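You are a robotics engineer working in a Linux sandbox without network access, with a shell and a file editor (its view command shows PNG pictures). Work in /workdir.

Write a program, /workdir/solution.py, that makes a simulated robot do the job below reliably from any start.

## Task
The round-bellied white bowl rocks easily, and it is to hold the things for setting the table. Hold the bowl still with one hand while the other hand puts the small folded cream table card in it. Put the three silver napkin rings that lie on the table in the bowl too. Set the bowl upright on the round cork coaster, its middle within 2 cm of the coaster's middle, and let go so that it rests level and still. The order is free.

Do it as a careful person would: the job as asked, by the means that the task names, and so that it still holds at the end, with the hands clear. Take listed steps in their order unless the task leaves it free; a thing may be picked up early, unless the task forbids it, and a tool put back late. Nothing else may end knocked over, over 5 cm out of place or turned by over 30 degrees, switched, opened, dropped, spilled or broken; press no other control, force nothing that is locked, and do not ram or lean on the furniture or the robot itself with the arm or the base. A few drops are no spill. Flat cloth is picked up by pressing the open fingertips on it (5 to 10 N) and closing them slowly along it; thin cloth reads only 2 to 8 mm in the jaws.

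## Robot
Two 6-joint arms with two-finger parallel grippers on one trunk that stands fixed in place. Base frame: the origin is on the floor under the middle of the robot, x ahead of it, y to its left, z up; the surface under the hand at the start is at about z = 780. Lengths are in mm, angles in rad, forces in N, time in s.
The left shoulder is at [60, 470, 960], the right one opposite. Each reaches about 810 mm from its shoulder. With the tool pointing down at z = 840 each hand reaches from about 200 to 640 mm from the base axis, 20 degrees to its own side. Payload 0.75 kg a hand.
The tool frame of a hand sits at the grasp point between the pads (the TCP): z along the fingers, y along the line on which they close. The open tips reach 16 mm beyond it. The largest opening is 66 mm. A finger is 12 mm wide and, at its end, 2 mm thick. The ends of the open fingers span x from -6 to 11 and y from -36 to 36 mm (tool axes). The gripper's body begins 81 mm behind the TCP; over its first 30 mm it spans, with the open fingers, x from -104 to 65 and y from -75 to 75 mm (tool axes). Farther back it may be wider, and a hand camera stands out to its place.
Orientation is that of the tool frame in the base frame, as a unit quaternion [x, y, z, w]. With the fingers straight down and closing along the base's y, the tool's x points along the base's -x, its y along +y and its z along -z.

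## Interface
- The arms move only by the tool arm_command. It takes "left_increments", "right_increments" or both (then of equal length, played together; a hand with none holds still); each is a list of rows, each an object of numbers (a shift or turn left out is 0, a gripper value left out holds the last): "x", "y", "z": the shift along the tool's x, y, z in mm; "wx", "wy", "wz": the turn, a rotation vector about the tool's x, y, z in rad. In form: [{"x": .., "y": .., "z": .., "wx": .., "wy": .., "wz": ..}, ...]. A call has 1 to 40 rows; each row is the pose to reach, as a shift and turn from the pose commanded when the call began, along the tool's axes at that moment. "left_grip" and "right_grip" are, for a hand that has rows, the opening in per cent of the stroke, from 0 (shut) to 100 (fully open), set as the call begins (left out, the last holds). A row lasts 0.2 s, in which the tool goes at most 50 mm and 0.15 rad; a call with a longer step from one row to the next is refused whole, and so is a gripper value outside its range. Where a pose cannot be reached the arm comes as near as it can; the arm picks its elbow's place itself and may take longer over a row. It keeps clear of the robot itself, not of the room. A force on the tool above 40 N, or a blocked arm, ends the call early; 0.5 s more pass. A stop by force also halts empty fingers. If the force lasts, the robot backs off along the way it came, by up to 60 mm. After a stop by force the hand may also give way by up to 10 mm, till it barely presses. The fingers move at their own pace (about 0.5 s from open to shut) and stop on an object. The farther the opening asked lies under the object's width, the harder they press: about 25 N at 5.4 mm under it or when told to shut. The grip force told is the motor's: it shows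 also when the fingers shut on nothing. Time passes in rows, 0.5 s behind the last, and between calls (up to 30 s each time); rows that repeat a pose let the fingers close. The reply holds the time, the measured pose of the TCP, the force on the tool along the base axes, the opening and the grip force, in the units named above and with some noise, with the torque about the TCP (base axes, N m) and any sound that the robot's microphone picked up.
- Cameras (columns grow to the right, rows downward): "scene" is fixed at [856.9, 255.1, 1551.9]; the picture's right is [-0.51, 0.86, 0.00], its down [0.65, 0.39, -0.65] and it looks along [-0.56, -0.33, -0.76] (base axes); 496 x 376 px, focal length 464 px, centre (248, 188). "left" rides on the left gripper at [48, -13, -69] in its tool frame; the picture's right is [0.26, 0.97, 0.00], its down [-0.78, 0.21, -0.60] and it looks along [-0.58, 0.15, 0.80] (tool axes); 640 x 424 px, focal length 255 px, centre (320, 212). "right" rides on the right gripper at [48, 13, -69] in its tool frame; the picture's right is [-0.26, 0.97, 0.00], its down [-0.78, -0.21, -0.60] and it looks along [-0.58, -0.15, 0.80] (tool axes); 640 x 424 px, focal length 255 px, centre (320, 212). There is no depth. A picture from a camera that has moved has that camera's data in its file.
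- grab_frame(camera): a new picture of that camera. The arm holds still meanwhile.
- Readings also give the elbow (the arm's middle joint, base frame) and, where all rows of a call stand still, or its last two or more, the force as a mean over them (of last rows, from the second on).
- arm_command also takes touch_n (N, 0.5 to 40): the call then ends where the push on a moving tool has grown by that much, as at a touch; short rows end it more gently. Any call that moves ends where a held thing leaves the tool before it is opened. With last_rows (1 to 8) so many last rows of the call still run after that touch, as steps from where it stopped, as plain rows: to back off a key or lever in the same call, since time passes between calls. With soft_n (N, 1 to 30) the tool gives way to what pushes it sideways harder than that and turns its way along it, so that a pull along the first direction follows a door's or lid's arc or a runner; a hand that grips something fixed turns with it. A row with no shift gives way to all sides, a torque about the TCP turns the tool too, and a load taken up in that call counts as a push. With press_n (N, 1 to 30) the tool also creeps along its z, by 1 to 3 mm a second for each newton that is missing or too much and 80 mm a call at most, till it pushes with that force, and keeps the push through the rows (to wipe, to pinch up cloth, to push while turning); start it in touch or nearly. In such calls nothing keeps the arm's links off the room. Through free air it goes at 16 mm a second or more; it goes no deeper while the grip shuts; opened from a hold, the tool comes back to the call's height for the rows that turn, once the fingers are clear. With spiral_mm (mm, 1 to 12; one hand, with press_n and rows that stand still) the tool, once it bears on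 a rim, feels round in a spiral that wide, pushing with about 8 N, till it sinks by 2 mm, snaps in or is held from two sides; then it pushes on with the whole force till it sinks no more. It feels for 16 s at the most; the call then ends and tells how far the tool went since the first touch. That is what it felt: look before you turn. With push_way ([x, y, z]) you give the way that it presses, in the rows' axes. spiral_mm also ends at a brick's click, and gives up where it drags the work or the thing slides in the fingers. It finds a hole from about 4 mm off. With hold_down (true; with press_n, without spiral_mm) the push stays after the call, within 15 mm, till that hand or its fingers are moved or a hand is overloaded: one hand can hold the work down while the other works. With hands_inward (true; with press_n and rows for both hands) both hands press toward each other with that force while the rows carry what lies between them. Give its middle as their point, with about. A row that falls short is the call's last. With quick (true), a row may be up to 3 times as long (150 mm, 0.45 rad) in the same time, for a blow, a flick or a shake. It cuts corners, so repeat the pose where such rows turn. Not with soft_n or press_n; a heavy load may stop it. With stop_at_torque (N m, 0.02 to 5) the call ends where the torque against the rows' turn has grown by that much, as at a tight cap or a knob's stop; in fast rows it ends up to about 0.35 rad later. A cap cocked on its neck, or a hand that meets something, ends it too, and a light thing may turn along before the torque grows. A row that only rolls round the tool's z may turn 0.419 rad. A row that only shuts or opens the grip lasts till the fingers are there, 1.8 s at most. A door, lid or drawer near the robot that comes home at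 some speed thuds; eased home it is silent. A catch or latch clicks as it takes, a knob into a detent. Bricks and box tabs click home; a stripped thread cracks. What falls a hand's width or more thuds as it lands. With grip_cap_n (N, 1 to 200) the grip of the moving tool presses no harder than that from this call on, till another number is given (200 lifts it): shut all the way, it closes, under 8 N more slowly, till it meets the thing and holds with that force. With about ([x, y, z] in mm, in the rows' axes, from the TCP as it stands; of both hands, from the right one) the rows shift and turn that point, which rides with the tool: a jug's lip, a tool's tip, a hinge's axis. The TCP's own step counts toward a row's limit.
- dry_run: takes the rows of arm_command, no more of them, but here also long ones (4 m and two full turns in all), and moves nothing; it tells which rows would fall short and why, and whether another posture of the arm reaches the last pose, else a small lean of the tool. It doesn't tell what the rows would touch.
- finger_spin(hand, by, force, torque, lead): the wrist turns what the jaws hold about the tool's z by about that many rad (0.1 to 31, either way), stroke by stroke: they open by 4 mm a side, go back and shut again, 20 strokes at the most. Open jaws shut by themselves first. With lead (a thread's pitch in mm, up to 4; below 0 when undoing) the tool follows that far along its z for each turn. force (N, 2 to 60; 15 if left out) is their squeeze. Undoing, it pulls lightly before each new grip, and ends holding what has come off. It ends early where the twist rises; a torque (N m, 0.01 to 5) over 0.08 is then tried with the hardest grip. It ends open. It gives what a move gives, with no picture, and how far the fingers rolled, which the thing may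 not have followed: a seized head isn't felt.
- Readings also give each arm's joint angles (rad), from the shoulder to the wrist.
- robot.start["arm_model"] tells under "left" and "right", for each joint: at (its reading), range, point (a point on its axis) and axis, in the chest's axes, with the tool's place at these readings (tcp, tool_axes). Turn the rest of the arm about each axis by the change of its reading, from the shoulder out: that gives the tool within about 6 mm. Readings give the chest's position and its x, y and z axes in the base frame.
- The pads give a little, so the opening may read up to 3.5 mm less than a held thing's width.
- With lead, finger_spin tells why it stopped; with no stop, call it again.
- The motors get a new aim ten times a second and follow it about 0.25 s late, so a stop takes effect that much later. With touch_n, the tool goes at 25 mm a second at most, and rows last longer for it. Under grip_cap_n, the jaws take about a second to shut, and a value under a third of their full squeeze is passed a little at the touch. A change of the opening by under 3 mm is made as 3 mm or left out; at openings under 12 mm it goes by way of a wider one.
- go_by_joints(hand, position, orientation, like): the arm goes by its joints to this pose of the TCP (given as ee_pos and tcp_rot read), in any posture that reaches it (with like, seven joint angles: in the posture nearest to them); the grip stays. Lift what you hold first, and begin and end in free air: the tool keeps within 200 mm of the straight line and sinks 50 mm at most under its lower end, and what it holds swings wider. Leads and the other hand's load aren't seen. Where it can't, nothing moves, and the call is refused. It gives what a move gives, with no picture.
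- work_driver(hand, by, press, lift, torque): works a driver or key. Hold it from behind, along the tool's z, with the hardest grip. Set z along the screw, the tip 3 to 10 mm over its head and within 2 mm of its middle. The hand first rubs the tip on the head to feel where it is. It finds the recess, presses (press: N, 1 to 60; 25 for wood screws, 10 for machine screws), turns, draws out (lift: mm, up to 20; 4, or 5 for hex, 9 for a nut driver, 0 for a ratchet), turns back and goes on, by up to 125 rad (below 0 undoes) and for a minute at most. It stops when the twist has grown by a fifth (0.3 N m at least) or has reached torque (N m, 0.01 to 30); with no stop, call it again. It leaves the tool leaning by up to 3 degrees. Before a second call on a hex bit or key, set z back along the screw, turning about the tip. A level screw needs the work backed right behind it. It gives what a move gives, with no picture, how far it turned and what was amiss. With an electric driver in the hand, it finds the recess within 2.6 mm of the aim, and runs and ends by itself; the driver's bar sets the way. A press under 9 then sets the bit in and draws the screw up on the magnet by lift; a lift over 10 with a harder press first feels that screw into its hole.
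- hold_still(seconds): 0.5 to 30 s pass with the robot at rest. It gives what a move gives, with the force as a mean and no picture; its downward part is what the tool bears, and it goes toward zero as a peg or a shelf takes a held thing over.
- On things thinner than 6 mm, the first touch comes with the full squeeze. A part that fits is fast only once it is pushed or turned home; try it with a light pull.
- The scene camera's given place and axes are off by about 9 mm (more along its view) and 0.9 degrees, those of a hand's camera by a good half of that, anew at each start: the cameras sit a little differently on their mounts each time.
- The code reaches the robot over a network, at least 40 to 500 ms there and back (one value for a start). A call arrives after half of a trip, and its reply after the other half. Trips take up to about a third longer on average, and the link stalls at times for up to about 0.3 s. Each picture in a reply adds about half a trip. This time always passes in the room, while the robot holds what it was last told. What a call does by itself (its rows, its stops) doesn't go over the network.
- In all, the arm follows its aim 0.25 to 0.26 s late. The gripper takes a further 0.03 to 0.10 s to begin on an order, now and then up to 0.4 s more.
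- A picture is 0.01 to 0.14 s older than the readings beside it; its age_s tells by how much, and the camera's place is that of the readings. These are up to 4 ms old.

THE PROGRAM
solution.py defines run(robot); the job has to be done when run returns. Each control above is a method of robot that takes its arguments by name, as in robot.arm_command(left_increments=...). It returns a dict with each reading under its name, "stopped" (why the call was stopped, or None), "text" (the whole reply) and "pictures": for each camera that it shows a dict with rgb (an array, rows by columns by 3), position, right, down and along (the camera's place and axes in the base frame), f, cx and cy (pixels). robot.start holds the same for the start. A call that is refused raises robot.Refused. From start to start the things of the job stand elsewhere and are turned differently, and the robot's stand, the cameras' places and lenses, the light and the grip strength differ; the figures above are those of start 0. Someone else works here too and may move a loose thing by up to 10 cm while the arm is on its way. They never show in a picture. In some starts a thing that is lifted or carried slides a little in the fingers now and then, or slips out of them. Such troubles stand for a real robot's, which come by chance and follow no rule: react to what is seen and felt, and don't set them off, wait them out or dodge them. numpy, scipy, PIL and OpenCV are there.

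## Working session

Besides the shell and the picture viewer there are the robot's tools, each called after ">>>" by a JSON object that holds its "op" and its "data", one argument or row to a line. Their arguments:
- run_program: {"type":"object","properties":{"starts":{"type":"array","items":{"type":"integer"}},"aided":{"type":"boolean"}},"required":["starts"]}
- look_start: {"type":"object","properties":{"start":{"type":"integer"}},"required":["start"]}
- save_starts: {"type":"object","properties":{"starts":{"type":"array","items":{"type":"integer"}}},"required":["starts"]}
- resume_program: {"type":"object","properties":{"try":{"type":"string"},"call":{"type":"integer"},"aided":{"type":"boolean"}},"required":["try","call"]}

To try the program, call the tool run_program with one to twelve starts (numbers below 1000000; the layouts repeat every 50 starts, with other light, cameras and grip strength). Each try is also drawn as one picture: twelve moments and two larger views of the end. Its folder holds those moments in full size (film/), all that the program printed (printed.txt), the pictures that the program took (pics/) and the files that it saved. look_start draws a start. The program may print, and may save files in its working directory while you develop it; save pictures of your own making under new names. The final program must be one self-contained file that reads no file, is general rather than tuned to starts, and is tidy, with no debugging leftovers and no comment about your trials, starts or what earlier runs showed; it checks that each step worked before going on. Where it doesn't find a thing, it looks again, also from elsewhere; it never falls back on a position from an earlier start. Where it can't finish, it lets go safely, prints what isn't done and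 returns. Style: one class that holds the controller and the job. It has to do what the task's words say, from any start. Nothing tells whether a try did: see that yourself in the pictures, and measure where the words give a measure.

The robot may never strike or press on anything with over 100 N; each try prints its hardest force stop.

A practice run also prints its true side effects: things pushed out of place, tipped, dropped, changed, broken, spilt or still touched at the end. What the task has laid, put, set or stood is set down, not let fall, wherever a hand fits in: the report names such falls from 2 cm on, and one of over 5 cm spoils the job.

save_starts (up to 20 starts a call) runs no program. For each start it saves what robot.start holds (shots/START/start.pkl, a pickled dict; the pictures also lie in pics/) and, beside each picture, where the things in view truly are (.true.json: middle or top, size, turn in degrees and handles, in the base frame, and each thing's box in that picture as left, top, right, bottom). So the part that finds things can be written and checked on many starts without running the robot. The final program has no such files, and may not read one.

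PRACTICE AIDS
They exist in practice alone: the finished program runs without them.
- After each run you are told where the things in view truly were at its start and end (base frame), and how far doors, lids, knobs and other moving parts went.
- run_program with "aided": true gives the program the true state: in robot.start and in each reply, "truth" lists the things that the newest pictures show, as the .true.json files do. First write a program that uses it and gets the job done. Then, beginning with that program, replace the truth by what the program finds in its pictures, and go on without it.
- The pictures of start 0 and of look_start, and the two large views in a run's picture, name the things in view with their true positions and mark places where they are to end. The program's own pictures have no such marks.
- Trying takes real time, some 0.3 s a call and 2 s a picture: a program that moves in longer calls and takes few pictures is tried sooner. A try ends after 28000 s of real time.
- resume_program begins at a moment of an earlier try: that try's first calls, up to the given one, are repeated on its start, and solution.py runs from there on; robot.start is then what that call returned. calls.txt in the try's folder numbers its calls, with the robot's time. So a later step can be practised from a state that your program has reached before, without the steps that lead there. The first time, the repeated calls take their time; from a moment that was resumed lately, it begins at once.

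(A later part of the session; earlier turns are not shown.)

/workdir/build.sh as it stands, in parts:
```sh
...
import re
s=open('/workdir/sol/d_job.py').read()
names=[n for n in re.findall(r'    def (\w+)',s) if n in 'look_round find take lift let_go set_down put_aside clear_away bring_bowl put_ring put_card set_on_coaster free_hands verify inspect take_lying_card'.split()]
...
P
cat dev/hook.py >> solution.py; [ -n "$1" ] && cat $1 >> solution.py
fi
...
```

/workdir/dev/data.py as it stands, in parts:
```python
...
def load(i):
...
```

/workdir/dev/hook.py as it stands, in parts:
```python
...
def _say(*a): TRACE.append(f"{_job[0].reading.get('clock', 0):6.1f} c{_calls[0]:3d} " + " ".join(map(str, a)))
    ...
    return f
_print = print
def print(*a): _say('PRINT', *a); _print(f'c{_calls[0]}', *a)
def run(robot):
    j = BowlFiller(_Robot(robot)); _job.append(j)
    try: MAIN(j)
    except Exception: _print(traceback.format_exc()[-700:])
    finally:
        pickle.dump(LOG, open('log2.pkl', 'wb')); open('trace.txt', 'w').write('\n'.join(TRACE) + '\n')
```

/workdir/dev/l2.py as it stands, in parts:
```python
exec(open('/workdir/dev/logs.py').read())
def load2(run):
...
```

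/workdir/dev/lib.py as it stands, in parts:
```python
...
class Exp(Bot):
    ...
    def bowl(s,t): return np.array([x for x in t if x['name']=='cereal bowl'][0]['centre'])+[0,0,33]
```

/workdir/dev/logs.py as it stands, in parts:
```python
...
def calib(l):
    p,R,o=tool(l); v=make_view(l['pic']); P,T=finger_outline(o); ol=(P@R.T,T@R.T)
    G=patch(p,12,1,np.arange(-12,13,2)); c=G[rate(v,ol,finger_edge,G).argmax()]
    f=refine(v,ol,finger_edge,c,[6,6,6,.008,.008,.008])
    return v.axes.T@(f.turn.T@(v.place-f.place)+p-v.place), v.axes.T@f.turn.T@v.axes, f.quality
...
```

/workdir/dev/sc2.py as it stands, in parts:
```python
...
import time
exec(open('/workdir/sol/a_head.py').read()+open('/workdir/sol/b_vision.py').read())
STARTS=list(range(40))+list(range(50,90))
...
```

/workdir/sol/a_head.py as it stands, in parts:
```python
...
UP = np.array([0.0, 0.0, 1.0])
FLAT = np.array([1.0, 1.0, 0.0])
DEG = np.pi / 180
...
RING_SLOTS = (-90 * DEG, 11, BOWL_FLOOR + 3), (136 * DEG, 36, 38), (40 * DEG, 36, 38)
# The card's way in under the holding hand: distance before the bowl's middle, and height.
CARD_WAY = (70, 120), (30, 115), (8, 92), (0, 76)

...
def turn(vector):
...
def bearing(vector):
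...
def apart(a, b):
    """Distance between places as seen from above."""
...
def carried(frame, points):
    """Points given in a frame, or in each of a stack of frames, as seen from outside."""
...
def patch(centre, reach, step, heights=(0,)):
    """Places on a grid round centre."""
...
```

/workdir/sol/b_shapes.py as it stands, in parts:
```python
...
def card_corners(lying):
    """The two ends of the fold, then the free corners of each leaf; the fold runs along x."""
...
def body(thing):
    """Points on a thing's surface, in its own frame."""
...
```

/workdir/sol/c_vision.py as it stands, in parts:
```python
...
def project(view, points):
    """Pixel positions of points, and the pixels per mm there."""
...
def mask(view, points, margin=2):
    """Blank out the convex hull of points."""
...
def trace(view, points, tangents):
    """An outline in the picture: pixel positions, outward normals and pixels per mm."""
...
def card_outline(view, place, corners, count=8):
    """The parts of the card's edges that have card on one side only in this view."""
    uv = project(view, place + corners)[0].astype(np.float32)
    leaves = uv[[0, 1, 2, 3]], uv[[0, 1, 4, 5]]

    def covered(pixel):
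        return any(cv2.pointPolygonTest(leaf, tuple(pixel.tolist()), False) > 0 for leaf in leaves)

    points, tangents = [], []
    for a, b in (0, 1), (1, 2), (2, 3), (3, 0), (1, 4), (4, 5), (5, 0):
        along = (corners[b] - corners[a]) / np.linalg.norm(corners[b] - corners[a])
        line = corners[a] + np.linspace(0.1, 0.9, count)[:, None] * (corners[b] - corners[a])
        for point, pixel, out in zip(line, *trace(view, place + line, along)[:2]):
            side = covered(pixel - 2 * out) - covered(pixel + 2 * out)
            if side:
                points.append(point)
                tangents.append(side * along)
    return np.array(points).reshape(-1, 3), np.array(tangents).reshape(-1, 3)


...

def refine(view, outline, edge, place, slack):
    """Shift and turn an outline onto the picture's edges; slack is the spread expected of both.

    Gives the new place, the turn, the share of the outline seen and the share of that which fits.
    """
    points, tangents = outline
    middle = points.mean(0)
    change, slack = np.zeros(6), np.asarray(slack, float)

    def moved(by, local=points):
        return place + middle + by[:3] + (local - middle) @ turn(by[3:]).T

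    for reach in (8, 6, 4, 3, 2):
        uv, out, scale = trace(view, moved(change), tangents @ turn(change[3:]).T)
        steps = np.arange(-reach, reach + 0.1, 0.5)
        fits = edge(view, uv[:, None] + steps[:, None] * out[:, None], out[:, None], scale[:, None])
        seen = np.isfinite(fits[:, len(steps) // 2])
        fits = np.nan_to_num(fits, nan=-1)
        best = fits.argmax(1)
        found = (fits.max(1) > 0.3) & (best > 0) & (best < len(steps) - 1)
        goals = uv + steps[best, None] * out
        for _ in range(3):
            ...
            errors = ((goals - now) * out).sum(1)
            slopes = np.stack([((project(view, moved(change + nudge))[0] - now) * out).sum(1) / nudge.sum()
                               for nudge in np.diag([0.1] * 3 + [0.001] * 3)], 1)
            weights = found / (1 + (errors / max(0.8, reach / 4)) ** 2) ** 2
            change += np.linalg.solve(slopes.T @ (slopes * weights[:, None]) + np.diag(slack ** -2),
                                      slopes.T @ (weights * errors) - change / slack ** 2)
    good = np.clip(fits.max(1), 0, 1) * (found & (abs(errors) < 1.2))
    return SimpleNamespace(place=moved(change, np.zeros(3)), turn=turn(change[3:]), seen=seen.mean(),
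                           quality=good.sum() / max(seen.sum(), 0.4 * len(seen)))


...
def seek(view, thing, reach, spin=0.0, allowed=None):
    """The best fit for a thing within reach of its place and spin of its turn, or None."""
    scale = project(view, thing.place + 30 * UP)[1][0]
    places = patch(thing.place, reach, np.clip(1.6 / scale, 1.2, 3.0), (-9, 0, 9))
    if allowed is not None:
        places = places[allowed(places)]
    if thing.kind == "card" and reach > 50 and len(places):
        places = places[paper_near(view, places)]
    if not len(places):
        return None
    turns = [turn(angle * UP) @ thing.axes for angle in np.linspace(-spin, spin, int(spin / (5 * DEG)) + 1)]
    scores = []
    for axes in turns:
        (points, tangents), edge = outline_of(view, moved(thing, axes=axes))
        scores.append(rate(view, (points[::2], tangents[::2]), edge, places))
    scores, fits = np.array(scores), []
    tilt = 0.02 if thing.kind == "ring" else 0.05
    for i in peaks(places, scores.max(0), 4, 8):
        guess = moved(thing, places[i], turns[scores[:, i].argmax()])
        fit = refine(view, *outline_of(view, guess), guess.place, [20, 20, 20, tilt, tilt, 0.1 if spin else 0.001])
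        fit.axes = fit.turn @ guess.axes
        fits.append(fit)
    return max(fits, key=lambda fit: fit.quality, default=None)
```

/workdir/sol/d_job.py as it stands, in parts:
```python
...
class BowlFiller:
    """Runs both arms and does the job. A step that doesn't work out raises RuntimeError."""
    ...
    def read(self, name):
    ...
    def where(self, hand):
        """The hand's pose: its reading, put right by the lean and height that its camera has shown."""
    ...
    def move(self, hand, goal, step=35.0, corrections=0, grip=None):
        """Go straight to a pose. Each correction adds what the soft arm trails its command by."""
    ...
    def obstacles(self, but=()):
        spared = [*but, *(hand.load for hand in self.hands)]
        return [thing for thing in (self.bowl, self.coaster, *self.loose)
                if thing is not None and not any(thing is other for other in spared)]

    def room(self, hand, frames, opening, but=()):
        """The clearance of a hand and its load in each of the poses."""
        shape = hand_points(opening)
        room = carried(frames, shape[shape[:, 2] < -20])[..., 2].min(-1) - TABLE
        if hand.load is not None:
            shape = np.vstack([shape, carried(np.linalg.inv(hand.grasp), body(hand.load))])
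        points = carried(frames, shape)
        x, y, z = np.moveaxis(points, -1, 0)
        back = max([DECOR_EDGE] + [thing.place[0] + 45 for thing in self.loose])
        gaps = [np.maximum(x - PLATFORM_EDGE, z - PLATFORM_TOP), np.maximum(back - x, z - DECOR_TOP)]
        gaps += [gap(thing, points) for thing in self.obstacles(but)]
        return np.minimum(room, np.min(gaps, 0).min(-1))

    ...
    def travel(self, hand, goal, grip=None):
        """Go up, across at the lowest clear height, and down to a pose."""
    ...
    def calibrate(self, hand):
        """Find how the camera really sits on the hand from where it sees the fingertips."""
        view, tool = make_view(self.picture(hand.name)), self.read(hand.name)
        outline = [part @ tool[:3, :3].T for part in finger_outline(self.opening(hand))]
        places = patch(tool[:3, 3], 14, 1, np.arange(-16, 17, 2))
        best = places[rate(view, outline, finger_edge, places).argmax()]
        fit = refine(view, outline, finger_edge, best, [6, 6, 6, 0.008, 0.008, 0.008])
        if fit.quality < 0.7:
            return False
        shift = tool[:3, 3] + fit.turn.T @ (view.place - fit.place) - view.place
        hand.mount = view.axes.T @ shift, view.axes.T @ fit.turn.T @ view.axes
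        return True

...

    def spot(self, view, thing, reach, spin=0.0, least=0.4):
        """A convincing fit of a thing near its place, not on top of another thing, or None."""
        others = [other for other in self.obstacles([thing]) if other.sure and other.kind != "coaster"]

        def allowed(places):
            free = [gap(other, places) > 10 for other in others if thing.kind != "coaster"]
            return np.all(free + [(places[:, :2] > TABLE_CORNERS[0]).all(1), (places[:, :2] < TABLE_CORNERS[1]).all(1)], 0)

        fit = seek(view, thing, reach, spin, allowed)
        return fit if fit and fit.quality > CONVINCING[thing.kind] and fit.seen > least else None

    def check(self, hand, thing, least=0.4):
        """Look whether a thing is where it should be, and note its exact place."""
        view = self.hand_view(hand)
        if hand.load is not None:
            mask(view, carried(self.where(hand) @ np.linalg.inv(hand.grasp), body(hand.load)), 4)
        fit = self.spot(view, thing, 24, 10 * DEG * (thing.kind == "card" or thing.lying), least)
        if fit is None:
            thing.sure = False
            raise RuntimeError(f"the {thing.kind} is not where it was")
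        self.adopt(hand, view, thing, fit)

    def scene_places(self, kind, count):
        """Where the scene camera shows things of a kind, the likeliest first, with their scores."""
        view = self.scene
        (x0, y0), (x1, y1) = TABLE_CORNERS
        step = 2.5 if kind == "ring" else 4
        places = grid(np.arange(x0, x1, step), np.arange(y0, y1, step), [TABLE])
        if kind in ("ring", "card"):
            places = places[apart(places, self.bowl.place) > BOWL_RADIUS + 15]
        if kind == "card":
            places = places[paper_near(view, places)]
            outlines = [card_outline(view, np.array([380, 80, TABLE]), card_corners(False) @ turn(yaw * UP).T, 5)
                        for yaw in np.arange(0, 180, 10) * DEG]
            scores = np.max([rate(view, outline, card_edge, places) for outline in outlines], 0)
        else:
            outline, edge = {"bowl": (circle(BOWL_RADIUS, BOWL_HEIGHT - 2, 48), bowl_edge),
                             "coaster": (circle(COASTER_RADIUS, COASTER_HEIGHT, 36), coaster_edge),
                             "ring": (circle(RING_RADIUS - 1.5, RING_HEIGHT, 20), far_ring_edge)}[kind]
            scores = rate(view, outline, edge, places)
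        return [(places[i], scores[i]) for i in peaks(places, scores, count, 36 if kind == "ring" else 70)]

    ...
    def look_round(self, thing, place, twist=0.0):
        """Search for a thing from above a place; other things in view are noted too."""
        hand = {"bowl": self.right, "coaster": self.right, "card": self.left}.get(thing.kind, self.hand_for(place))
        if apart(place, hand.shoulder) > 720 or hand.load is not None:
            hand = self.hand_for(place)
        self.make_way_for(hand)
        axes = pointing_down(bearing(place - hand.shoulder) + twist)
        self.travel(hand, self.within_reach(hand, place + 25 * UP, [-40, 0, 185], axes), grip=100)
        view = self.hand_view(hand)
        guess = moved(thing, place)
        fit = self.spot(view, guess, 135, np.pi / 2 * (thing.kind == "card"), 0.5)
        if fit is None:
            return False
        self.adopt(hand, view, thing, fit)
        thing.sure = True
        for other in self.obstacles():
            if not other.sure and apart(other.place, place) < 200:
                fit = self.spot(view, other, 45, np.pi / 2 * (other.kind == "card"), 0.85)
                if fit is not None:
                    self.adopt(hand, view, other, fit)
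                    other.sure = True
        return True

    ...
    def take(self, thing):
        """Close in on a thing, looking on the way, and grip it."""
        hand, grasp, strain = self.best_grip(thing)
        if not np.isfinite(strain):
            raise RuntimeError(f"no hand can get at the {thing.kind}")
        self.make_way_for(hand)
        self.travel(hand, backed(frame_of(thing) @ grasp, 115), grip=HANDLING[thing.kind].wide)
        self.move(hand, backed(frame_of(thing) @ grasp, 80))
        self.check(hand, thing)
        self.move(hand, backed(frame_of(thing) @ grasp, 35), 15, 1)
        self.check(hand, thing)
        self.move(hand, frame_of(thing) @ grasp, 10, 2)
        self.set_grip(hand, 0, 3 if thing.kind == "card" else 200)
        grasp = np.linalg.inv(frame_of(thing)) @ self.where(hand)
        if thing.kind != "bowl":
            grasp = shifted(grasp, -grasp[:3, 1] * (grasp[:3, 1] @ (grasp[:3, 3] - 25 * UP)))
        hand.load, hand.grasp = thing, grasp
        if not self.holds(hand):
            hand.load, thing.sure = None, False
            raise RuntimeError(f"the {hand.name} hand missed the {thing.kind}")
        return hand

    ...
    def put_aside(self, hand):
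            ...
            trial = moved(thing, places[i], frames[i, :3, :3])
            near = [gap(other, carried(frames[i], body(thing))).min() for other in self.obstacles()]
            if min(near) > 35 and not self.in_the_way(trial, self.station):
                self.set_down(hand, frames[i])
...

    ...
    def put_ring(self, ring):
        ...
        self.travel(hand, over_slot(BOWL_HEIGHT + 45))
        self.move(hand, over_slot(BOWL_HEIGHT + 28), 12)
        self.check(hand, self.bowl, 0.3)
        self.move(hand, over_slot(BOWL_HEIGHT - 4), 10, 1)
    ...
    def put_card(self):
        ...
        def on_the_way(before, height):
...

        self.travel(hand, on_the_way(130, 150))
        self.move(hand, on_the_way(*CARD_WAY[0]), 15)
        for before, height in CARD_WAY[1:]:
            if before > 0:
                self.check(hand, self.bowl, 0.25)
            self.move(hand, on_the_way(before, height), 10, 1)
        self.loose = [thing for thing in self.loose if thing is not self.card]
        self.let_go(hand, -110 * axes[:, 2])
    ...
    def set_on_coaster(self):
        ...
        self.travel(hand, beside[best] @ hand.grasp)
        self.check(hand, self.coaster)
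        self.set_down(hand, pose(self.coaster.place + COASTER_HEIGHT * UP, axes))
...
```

View /workdir/dev/m.png

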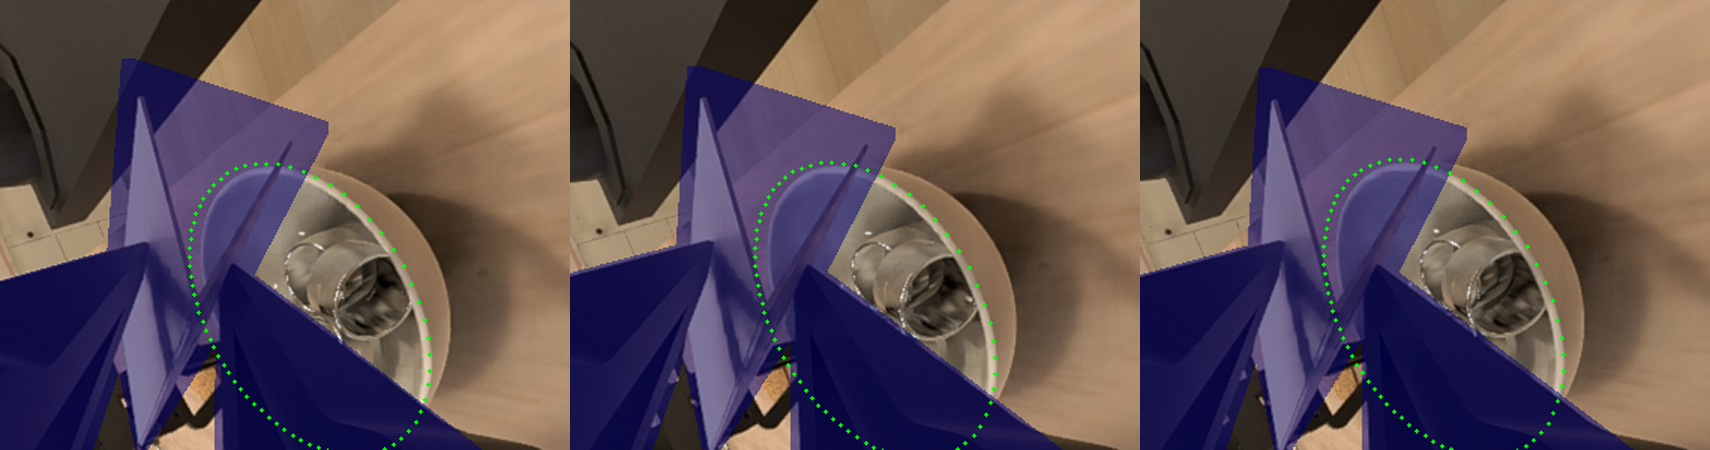

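```bash
cd /workdir; python - <<'E'
s=open('sol/c_vision.py').read()
s=s.replace('''def refine(view, outline, edge, place, slack):
    """Shift and turn an outline onto the picture's edges; slack is the spread expected of both.
''','''def refine(view, outline, edge, place, start, slack):
    """Shift and turn an outline from start onto the picture's edges; slack is its spread about place.
''')
s=s.replace("change, slack = np.zeros(6), np.asarray(slack, float)","change, slack = np.r_[start - place, 0, 0, 0], np.asarray(slack, float)")
s=s.replace("max(seen.sum(), 0.4 * len(seen))","max(seen.sum(), 0.25 * len(seen))")
s=s.replace('''    places = patch(thing.place, reach, np.clip(1.6 / scale, 1.2, 3.0), (-9, 0, 9))
''','''    heights = (-18, -9, 0, 9, 18) if thing.kind == "bowl" and reach > 20 else (-8, 0, 8)
    places = patch(thing.place, reach, np.clip(1.6 / scale, 1.2, 3.0), heights)
''')
s=s.replace('''    tilt = 0.02 if thing.kind == "ring" else 0.05
''','''    tilt = 0.02 if thing.kind == "ring" or reach < 20 else 0.05
    slack = [reach / 3] * 2 + [min(reach / 3, 12), tilt, tilt, 0.1 if spin else 0.001]
''')
s=s.replace("guess.place, [20, 20, 20, tilt, tilt, 0.1 if spin else 0.001])","thing.place, guess.place, slack)")
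s=s.replace("key=lambda fit: fit.quality, default","key=lambda fit: fit.quality * min(fit.seen + 0.3, 1), default")
s=s.replace("def moved(by, local=points):","def placed(by, local=points):").replace("moved(change","placed(change")
open('sol/c_vision.py','w').write(s)
s=open('sol/d_job.py').read()
s=s.replace('''        spared = [*but, *(hand.load for hand in self.hands)]
        return [thing for thing in (self.bowl, self.coaster, *self.loose)
                if thing is not None and not any(thing is other for other in spared)]
''','''        return [thing for thing in (self.bowl, self.coaster, *self.loose) if not any(thing is other for other in but)]
''')
s=s.replace("for thing in self.obstacles(but)]","for thing in self.obstacles([*but, hand.load])]")
s=s.replace("body(thing))).min() for other in self.obstacles()]","body(thing))).min() for other in self.obstacles([thing])]")
s=s.replace("finger_edge, best, [6","finger_edge, best, best, [6")
s=s.replace('''    def check(self, hand, thing, least=0.4):''','''    def check(self, hand, thing, reach):''')
s=s.replace('''        if hand.load is not None:
            mask(view, carried(self.where(hand) @ np.linalg.inv(hand.grasp), body(hand.load)), 4)
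        fit = self.spot(view, thing, 24, 10 * DEG * (thing.kind == "card" or thing.lying), least)
''','''        if hand.load is not None:
            parts = card_corners(hand.load.lying)[LEAVES] if hand.load is self.card else [body(hand.load)]
            for part in parts:
                mask(view, carried(self.where(hand) @ np.linalg.inv(hand.grasp), part), 4)
        spin = 10 * DEG * (thing.kind == "card" or thing.lying)
        fit = self.spot(view, thing, reach, spin, 0.18 if thing is self.bowl else 0.4)
''')
s=s.replace('''self.obstacles([thing]) if other.sure and other.kind != "coaster"]''','''self.obstacles([thing, self.coaster, self.left.load]) if other.sure]''')
s=s.replace('''    def spot(self, view, thing, reach, spin=0.0, least=0.4):
        """A convincing fit of a thing near its place, not on top of another thing, or None."""
''','''    def spot(self, view, thing, reach, spin, least, guess=None):
        """A convincing fit of a thing near its place, not on top of another thing, or None."""
''')
s=s.replace("fit = seek(view, thing, reach, spin, allowed)","fit = seek(view, guess or thing, reach, spin, allowed)")
s=s.replace('''        guess = moved(thing, place)
        fit = self.spot(view, guess, 135, np.pi / 2 * (thing.kind == "card"), 0.5)''','''        fit = self.spot(view, thing, 135, np.pi / 2 * (thing.kind == "card"), 0.5, moved(thing, place))''')
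s=s.replace('''80))
        self.check(hand, thing)''','''80))
        self.check(hand, thing, 35)''').replace('''15, 1)
        self.check(hand, thing)''','''15, 1)
        self.check(hand, thing, 15)''')
s=s.replace('''28), 12)
        self.check(hand, self.bowl, 0.3)''','''28), 12)
        self.check(hand, self.bowl, 35)''').replace("self.check(hand, self.bowl, 0.3)","self.check(hand, self.bowl, 15)")
s=s.replace('''        self.travel(hand, on_the_way(130, 150))
        self.move(hand, on_the_way(*CARD_WAY[0]), 15)
        for before, height in CARD_WAY[1:]:
            if before > 0:
                self.check(hand, self.bowl, 0.25)
            self.move(hand, on_the_way(before, height), 10, 1)
''','''        self.travel(hand, on_the_way(140, 165))
        self.move(hand, on_the_way(95, 145), 15)
        for before, height, reach in CARD_WAY:
            if reach:
                self.check(hand, self.bowl, reach)
            self.move(hand, on_the_way(before, height), 10, 1)
''')
s=s.replace("self.check(hand, self.coaster)","self.check(hand, self.coaster, 35)")
open('sol/d_job.py','w').write(s)
s=open('sol/a_head.py').read()
s=s.replace('''# The card's way in under the holding hand: distance before the bowl's middle, and height.
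CARD_WAY = (70, 120), (30, 115), (8, 92), (0, 76)''','''# The card's way in under the holding hand: distance before the bowl's middle, height, and how far
# round the bowl is looked for ahead of that move.
CARD_WAY = (62, 118, 40), (30, 113, 15), (8, 92, 15), (0, 76, 0)''')
s=s.replace("BOWL_RADIUS, BOWL_H","LEAVES = np.array([[0, 1, 2, 3], [0, 1, 4, 5]])  # of the card, as indices of its corners\nBOWL_RADIUS, BOWL_H",1)
open('sol/a_head.py','w').write(s)
s=open('sol/c_vision.py').read()
s=s.replace('''    uv = project(view, place + corners)[0].astype(np.float32)
    leaves = uv[[0, 1, 2, 3]], uv[[0, 1, 4, 5]]
''','''    leaves = project(view, place + corners)[0].astype(np.float32)[LEAVES]
''')
open('sol/c_vision.py','w').write(s)
s=open('dev/logs.py').read()
s=s.replace("finger_edge,c,[6","finger_edge,c,c,[6"); open('dev/logs.py','w').write(s)
s=open('dev/hook.py').read()
s=s.replace('''_print = print''','''_let_go = BowlFiller.let_go
def _lg(s, hand, *a):
    def st(tag):
        T = s.robot.grab_frame(camera='scene').get('truth')
        b = [t for t in T if t['name'] == 'cereal bowl'][0]; R = turn(-bearing(s.bowl.axes[:, 0]) * UP); c = np.array(b['centre']) * FLAT
        _say('  TRUE', tag, 'bowl', np.array(b['centre']), 'tilt', b['tilt'], *[f"{t['name'][-4:]}{R @ (np.array(t['centre']) - c)}t{t['tilt']}" for t in T if t['name'] in ('napkin ring', 'table card') and apart(np.array(t['centre']), c) < 85])
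    into = AIDED and (hand.load is s.bowl or apart(s.where(hand)[:3, 3], s.bowl.place) < 70)
    if into: st('before ' + hand.load.kind)
    _let_go(s, hand, *a)
    if into: st('after')
BowlFiller.let_go = _lg
_print = print''').replace("    j = BowlFiller(","    global AIDED; AIDED = bool(robot.start.get('truth'))\n    j = BowlFiller(")
open('dev/hook.py','w').write(s)
E
python dev/mock.py "[0,4,38]"; ./build.sh
```

```text
0 [340. -30.] cL40> bR3 rL0 rL7 rL7 bR2 cL0 | 94 (0, 'set_on_coaster') 591 1s
4 [340. -30.] bR2 rL0 rL0 rL20> rL2 bR2 cL8 | 96 (-105, 'set_on_coaster') 588 1s
38 [340. -30.] bR0 rL10 rL10> rL2 rL13> rL0 bR2 cL4 | 105 (-19, 'set_on_coaster') 589 1s
```

>>> {"op": "run_program", "data": {
  "starts": [0,1,2,3],
  "aided": true
}}

```text
start 0: the program ran to its end; ended at 240 s after 164 calls; force stops 0; side effects: none; picture: runs/020_start0/film.png
truly, at the start (base frame, mm): cereal bowl middle [498.0, -91.0, 814.0], turned 91.0 degrees; table card middle [304.0, 31.0, 808.0], turned 145.0 degrees; bowl top [498.0, -91.0, 788.0], turned 91.0 degrees; napkin ring middle [541.0, 108.0, 794.0], turned -109.0 degrees; napkin ring middle [277.0, 144.0, 794.0], turned 110.0 degrees; napkin ring middle [441.0, 264.0, 794.0], turned -17.0 degrees; coaster top [451.0, -318.0, 786.0], turned -117.0 degrees; coaster middle [451.0, -318.0, 783.0], turned -117.0 degrees
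truly, at the end (base frame, mm): cereal bowl middle [458.0, -315.0, 820.0], turned 122.0 degrees; table card middle [447.0, -321.0, 845.0], turned 121.0 degrees; bowl top [458.0, -315.0, 794.0], turned 122.0 degrees; napkin ring middle [491.0, -326.0, 826.0], turned -86.0 degrees; napkin ring middle [461.0, -290.0, 821.0], turned 40.0 degrees; napkin ring middle [447.0, -318.0, 808.0], turned 37.0 degrees; coaster top [451.0, -318.0, 786.0], turned -117.0 degrees; coaster middle [451.0, -318.0, 783.0], turned -117.0 degrees

start 1: the program ran to its end; ended at 286 s after 174 calls; force stops 0; side effects: none; picture: runs/020_start1/film.png
truly, at the start (base frame, mm): cereal bowl middle [518.0, -103.0, 814.0], turned -125.0 degrees; table card middle [351.0, 98.0, 808.0], turned -166.0 degrees; bowl top [518.0, -103.0, 788.0], turned -125.0 degrees; napkin ring middle [451.0, 77.0, 794.0], turned 135.0 degrees; napkin ring middle [455.0, 279.0, 794.0], turned -114.0 degrees; napkin ring middle [459.0, 208.0, 794.0], turned -85.0 degrees; coaster top [530.0, -354.0, 786.0], turned 175.0 degrees
truly, at the end (base frame, mm): cereal bowl middle [527.0, -354.0, 820.0], turned -140.0 degrees; table card middle [514.0, -352.0, 845.0], turned -107.0 degrees; bowl top [527.0, -354.0, 794.0], turned -140.0 degrees; napkin ring middle [519.0, -346.0, 808.0], turned 162.0 degrees; napkin ring middle [535.0, -388.0, 826.0], turned -146.0 degrees; napkin ring middle [551.0, -344.0, 821.0], turned 160.0 degrees; coaster top [530.0, -353.0, 786.0], turned 175.0 degrees; coaster middle [530.0, -353.0, 783.0], turned 175.0 degrees; medium white pumpkin middle [695.0, 415.0, 833.0], turned -172.0 degrees
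truly, parts that move: lighter gas slider slides from 0 (shut) to 12 (open) mm: 0 at the start, 0 to 0 on the way, 0 at the end; lighter trigger slides from 0 (shut) to 9 (open) mm: -0 at the start, -0 to -0 on the way, -0 at the end
c103 the card is not where it was

start 2: the program ran to its end; ended at 336 s after 212 calls; force stops 0; side effects: none; picture: runs/020_start2/film.png
truly, at the start (base frame, mm): cereal bowl middle [427.0, -31.0, 814.0], turned -30.0 degrees; table card middle [281.0, 140.0, 808.0], turned 15.0 degrees; bowl top [427.0, -31.0, 788.0], turned -30.0 degrees; napkin ring middle [413.0, 209.0, 794.0], turned -51.0 degrees; napkin ring middle [305.0, 357.0, 794.0], turned 121.0 degrees; napkin ring middle [520.0, 177.0, 794.0], turned 33.0 degrees; coaster top [512.0, -292.0, 786.0], turned 55.0 degrees; coaster middle [512.0, -292.0, 783.0], turned 55.0 degrees
truly, at the end (base frame, mm): cereal bowl middle [502.0, -291.0, 820.0], turned -83.0 degrees; table card middle [490.0, -291.0, 845.0], turned 89.0 degrees; bowl top [502.0, -291.0, 794.0], turned -83.0 degrees; napkin ring middle [522.0, -273.0, 821.0], turned -129.0 degrees; napkin ring middle [492.0, -285.0, 808.0], turned 147.0 degrees; napkin ring middle [521.0, -320.0, 826.0], turned 23.0 degrees; coaster middle [512.0, -292.0, 783.0], turned 55.0 degrees; medium white pumpkin middle [645.0, 465.0, 833.0], turned -172.0 degrees; green candle lighter middle [675.0, -627.0, 790.0], turned 0.0 degrees
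truly, parts that move: lighter gas slider slides from 0 (shut) to 12 (open) mm: 0 at the start, 0 to 0 on the way, 0 at the end; lighter trigger slides from 0 (shut) to 9 (open) mm: -0 at the start, -0 to -0 on the way, -0 at the end
c52 the bowl is not where it was
c151 the bowl is not where it was

start 3: the program ran to its end; ended at 468 s after 327 calls; force stops 0; side effects: none; picture: runs/020_start3/film.png
truly, at the start (base frame, mm): cereal bowl middle [486.0, -186.0, 814.0], turned -152.0 degrees; table card middle [459.0, 96.0, 808.0], turned -175.0 degrees; bowl top [486.0, -186.0, 788.0], turned -152.0 degrees; napkin ring middle [468.0, -9.0, 794.0], turned -174.0 degrees; napkin ring middle [414.0, 189.0, 794.0], turned -52.0 degrees; napkin ring middle [556.0, 191.0, 794.0], turned -167.0 degrees; coaster top [481.0, -371.0, 786.0], turned 84.0 degrees; coaster middle [481.0, -371.0, 783.0], turned 84.0 degrees
truly, at the end (base frame, mm): cereal bowl middle [493.0, -369.0, 820.0], turned -171.0 degrees; table card middle [480.0, -363.0, 847.0], turned 60.0 degrees; bowl top [493.0, -369.0, 794.0], turned -171.0 degrees; napkin ring middle [492.0, -395.0, 823.0], turned 13.0 degrees; napkin ring middle [483.0, -363.0, 808.0], turned 165.0 degrees; napkin ring middle [511.0, -356.0, 820.0], turned 101.0 degrees; coaster top [481.0, -371.0, 786.0], turned 84.0 degrees; coaster middle [481.0, -371.0, 783.0], turned 84.0 degrees; medium white pumpkin middle [645.0, 365.0, 833.0], turned -172.0 degrees
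truly, parts that move: lighter gas slider slides from 0 (shut) to 12 (open) mm: 0 at the start, 0 to 0 on the way, 0 at the end
c149 the card is not where it was
c196 the bowl is not where it was
c234 the bowl is not where it was
c284 the bowl is not in the right hand
c298 the coaster is not where it was
```

```bash
cd /workdir; cp -r sol sol_v1; cat > dev/tr.sh <<'E'
#!/bin/bash
# tr.sh RUNGLOB : lines before each mishap
for d in /workdir/runs/$1; do echo "== $(basename $d)"; grep -v " cmd " $d/trace.txt | grep -B${2:-2} -A${3:-0} PRINT | cut -c1-140; done
E
chmod +x dev/tr.sh; dev/tr.sh '020*'; grep -h TRUE runs/020_start[03]/trace.txt | cut -c8-170; sed -n '/c27[0-9] let_go/,/c29[0-9] find/p' runs/020_start3/trace.txt | cut -c1-150 | head -30
```

```text
== 020_start0
== 020_start1
 161.2 c101     seek #31 card 35 q0.58 s1.00 [357. 100. 787.] d [ 15. -16.   7.] tilt [2. 0.] 0.1s
 163.4 c103     seek #32 card 15 q0.52 s1.00 [357. 105. 782.] d [-0. -0.  2.] tilt [0. 0.] 0.0s
 163.4 c103 PRINT the card is not where it was
== 020_start2
  84.1 c 50     seek #21 bowl 35 q0.94 s0.47 [437. -32. 783.] d [5. 9. 3.] tilt [-1.  1.] 0.1s
  86.2 c 52     seek #22 bowl 15 q0.04 s0.39 [434. -36. 778.] d [ 0. -1. -2.] tilt [0. 0.] 0.0s
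  86.2 c 52 PRINT the bowl is not where it was
--
 238.5 c149     seek #50 bowl 40 q0.76 s0.25 [331. -36. 770.] d [ -8.  -5. -10.] tilt [-3. -1.] 0.1s
 240.9 c151     seek #51 bowl 15 q0.49 s0.33 [332. -40. 778.] d [-3.  5. -2.] tilt [ 0. -0.] 0.0s
 240.9 c151 PRINT the bowl is not where it was
== 020_start3
 214.7 c146 take card[455. 105.]
 218.7 c149     seek #43 card 35 q0.20 s0.81 [459.  70. 778.] d [  4. -35.  -2.] tilt [-0. -1.] 0.1s
 218.7 c149 PRINT the card is not where it was
--
 288.3 c194     seek #53 bowl 40 q0.77 s0.22 [329. -31. 782.] d [7. 6. 2.] tilt [ 0. -1.] 0.1s
 290.3 c196     seek #54 bowl 15 q0.47 s0.28 [331. -30. 784.] d [-1.  1.  4.] tilt [-0. -0.] 0.0s
 290.3 c196 PRINT the bowl is not where it was
--
 343.1 c232     seek #62 bowl 40 q0.63 s0.19 [334. -33. 783.] d [10.  2.  3.] tilt [1. 1.] 0.1s
 345.0 c234     seek #63 bowl 15 q0.33 s0.29 [331. -30. 783.] d [-1.  1.  3.] tilt [ 0. -0.] 0.0s
 345.0 c234 PRINT the bowl is not where it was
--
 412.5 c282 set_on_coaster
 412.5 c282 lift right
 417.0 c284 PRINT the bowl is not in the right hand
--
 431.3 c295 lift right
 434.4 c298     seek #79 coaster 35 q0.50 s0.50 [ 480. -372.  775.] d [ 5. -3. -5.] tilt [ 0. -1.] 0.0s
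 434.4 c298 PRINT the coaster is not where it was
c 41   TRUE before bowl bowl [346. -29. 814.] tilt 0
c 44   TRUE after bowl [346. -29. 814.] tilt 0
c 63   TRUE before ring bowl [346. -29. 814.] tilt 0 ring[  0.  -8. 805.]t6
c 66   TRUE after bowl [346. -29. 814.] tilt 0 ring[ -4.  -9. 802.]t0
c 82   TRUE before ring bowl [346. -29. 814.] tilt 0 ring[-26.  23. 835.]t4 ring[ -4.  -9. 802.]t0
c 85   TRUE after bowl [346. -29. 814.] tilt 0 ring[-19.  15. 815.]t63 ring[ -2. -12. 802.]t0
c117   TRUE before ring bowl [346. -29. 814.] tilt 0 ring[ 29.  26. 838.]t17 ring[-19.  15. 815.]t63 ring[ -2. -12. 802.]t0
c120   TRUE after bowl [346. -29. 814.] tilt 0 ring[ 27.  23. 821.]t24 ring[-20.  13. 815.]t62 ring[ -2. -12. 802.]t0
c148   TRUE before card bowl [344. -29. 814.] tilt 0 card[  1. -16. 858.]t50 ring[ 25.  24. 820.]t26 ring[-21.  14. 815.]t61 ring[ -2. -12. 802.]t0
c151   TRUE after bowl [344. -29. 814.] tilt 0 card[  1. -13. 839.]t85 ring[ 25.  24. 820.]t26 ring[-21.  14. 815.]t61 ring[ -2. -12. 802.]t0
c160   TRUE before bowl bowl [ 459. -316.  820.] tilt 1 card[  1. -13. 846.]t85 ring[ 25.  24. 826.]t25 ring[-21.  14. 821.]t60 ring[ -2. -11. 809.]t1
c163   TRUE after bowl [ 458. -315.  820.] tilt 0 card[  0. -13. 845.]t85 ring[ 25.  24. 826.]t26 ring[-21.  14. 821.]t61 ring[ -2. -11. 808.]t0
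c 46   TRUE before bowl bowl [327. -32. 815.] tilt 2
c 49   TRUE after bowl [327. -31. 814.] tilt 0
c 67   TRUE before ring bowl [327. -31. 814.] tilt 0 ring[ -1. -11. 807.]t6
c 70   TRUE after bowl [327. -31. 814.] tilt 0 ring[ -6.  -9. 802.]t0
c100   TRUE before ring bowl [327. -31. 814.] tilt 0 ring[ -6.  -9. 802.]t0 ring[-25.  26. 833.]t1
c103   TRUE after bowl [327. -31. 814.] tilt 0 ring[ -5. -11. 802.]t0 ring[-11.  19. 815.]t66
c136   TRUE before ring bowl [327. -31. 814.] tilt 0 ring[ 28.  25. 842.]t5 ring[ -5. -11. 802.]t0 ring[-13.  19. 815.]t66
c139   TRUE after bowl [327. -31. 814.] tilt 0 ring[ 26.  11. 818.]t61 ring[ -5. -11. 802.]t0 ring[-17.  18. 815.]t65
c154   TRUE before bowl bowl [327. -32. 814.] tilt 0 ring[ 26.  11. 818.]t61 ring[ -5. -11. 802.]t0 ring[-17.  17. 815.]t65
c157   TRUE after bowl [327. -32. 814.] tilt 0 ring[ 26.  11. 818.]t61 ring[ -5. -11. 802.]t0 ring[-17.  17. 815.]t65
c208   TRUE before bowl bowl [329. -31. 814.] tilt 0 ring[ 26.  11. 818.]t61 ring[ -6. -10. 802.]t0 ring[-17.  18. 815.]t65
c211   TRUE after bowl [329. -31. 814.] tilt 0 ring[ 26.  11. 818.]t61 ring[ -6. -10. 802.]t0 ring[-17.  18. 815.]t65
c246   TRUE before bowl bowl [330. -29. 814.] tilt 0 ring[ 26.  10. 818.]t62 ring[ -5. -11. 802.]t0 ring[-17.  17. 815.]t66
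c249   TRUE after bowl [330. -29. 814.] tilt 0 ring[ 26.  10. 818.]t62 ring[ -5. -11. 802.]t0 ring[-17.  17. 815.]t66
c278   TRUE before card bowl [329. -28. 814.] tilt 0 card[  2. -12. 858.]t51 ring[ 26.  10. 819.]t64 ring[ -5. -11. 802.]t0 ring[-16.  16. 815.]t66
c281   TRUE after bowl [329. -28. 814.] tilt 0 card[ -1. -14. 841.]t83 ring[ 26.  10. 819.]t63 ring[ -5. -11. 802.]t0 ring[-17.  17. 815.]t66
c303   TRUE before bowl bowl [ 455. -266.  814.] tilt 0 card[ -9. -10. 841.]t82 ring[ 26.  -6. 817.]t68 ring[ -8.  -8. 802.]t0 ring[ -9.  20. 814.]t68
c306   TRUE after bowl [ 455. -266.  814.] tilt 0 card[ -9. -10. 841.]t82 ring[ 26.  -6. 817.]t68 ring[ -8.  -8. 802.]t0 ring[ -9.  20. 814.]t68
c323   TRUE before bowl bowl [ 493. -371.  821.] tilt 3 card[ -7. -11. 849.]t84 ring[ 25.  -6. 824.]t72 ring[ -9.  -8. 810.]t3 ring[ -9.  20. 822.]t69
c326   TRUE after bowl [ 493. -369.  820.] tilt 0 card[ -9. -12. 847.]t83 ring[ 25.  -6. 823.]t70 ring[ -8.  -9. 808.]t0 ring[ -9.  20. 820.]t69
 405.2 c278 let_go left
 405.2 c279       cmd l 5 [326. -10. 876.] o 36.4 F [-12.  12.   4.]
 407.1 c280       cmd l 9 [378.  58. 924.] o 36.4 F [ 0. -2. -8.]
 409.4 c281   TRUE after bowl [329. -28. 814.] tilt 0 card[ -1. -14. 841.]t83 ring[ 26.  10. 819.]t63 ring[ -5. -11. 802.]t0 ring[-17.  17. 815.]t66
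 409.4 c282       cmd l 12 [ 293.  420. 1005.] o 36.4 F [13. -3.  1.]
 412.5 c282 set_on_coaster
 412.5 c282 lift right
 412.5 c283       cmd r 5 [ 356. -100.  855.] o 9.9 F [ -0.   1. -13.]
 414.0 c284       cmd r 12 [ 459. -336.  870.] o 3.1 F [ -2.   0. -12.]
 417.0 c284 PRINT the bowl is not in the right hand
 417.0 c284 free_hands
 417.0 c285       cmd r 5 [ 461. -336.  873.] o 36.1 F [-1.  1. -8.]
 418.8 c286       cmd r 7 [ 467. -358.  952.] o 36.1 F [ 0.  1. -9.]
 420.7 c286 find bowl[ 439. -268.]
 420.7 c286 look_round bowl[ 439. -268.]
 420.7 c287       cmd r 5 [ 406. -286.  982.] o 66.0 F [14.  6. -0.]
 422.3 c288     seek #76 bowl 135 q0.98 s0.93 [ 448. -276.  782.] d [ 9. -8.  2.] tilt [1. 0.] 1.0s
 422.3 c288 set_on_coaster
 422.3 c288 take bowl[ 447. -271.]
 422.3 c289       cmd r 5 [ 490. -355.  950.] o 35.9 F [-16.  -3.  -3.]
 424.9 c290       cmd r 3 [ 490. -351.  921.] o 35.9 F [ 4. -0.  5.]
 426.1 c291     seek #77 bowl 35 q1.00 s0.46 [ 438. -274.  782.] d [-9. -3.  2.] tilt [-1. -2.] 0.1s
 426.1 c292       cmd r 5 [ 484. -344.  872.] o 35.9 F [ 3. -0.  5.]
 427.9 c293     seek #78 bowl 15 q1.00 s0.39 [ 444. -276.  780.] d [-0.  1. -0.] tilt [-0.  0.] 0.0s
 427.9 c294       cmd r 5 [ 479. -337.  837.] o 35.9 F [ 3. -0.  6.]
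 429.5 c295       cmd r 5 [ 478. -337.  836.] o 10.4 F [ 3. -1.  7.]
 431.3 c295 lift right
 431.3 c296       cmd r 5 [ 472. -338.  859.] o 10.1 F [  3.   1. -13.]
 432.9 c297       cmd r 5 [ 463. -336.  868.] o 10.1 F [18.  4. -8.]
 434.4 c298     seek #79 coaster 35 q0.50 s0.50 [ 480. -372.  775.] d [ 5. -3. -5.] tilt [ 0. -1.] 0.0s
```

View /workdir/runs/020_start3/film.png

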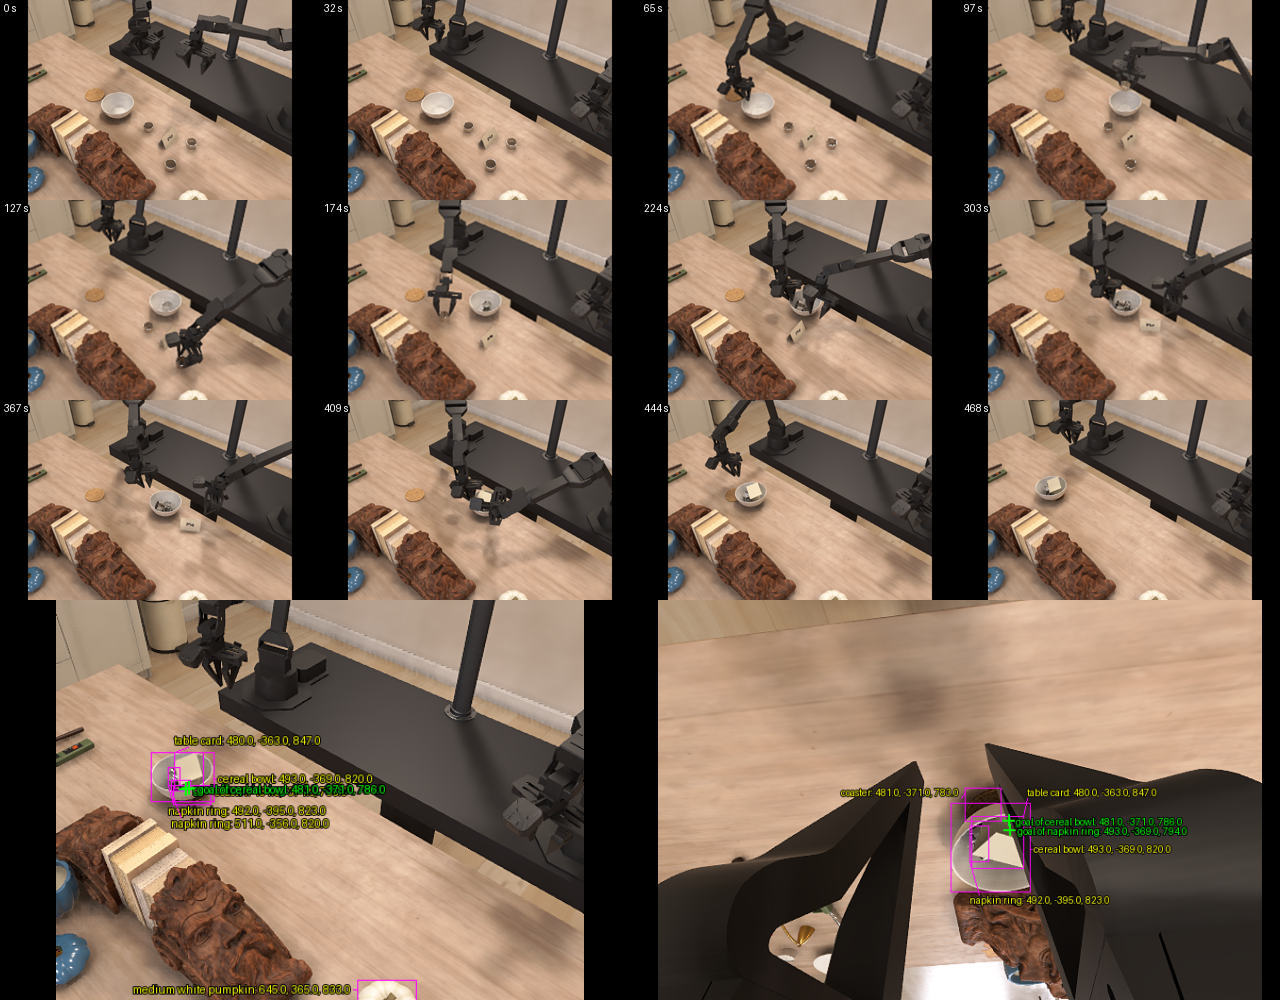

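```bash
cd /workdir; python dev/v.py 020_start1 "[31,32]" 2 .9; cp dev/m.png dev/m0.png; python dev/v.py 020_start3 "[53,54,63,79]" 2 .9;  cp dev/m.png dev/m1.png; python dev/v.py 020_start2 "[50,51]" 2 .9; python - <<'E'
import cv2,numpy as np
a,b,c=[cv2.imread(f'/workdir/dev/{n}.png') for n in('m0','m','m1')]
cv2.imwrite('/workdir/dev/m.png',np.vstack([a[:300],b[:300],c[:300],c[382:682]]))
E
```

```text
(no output)
```

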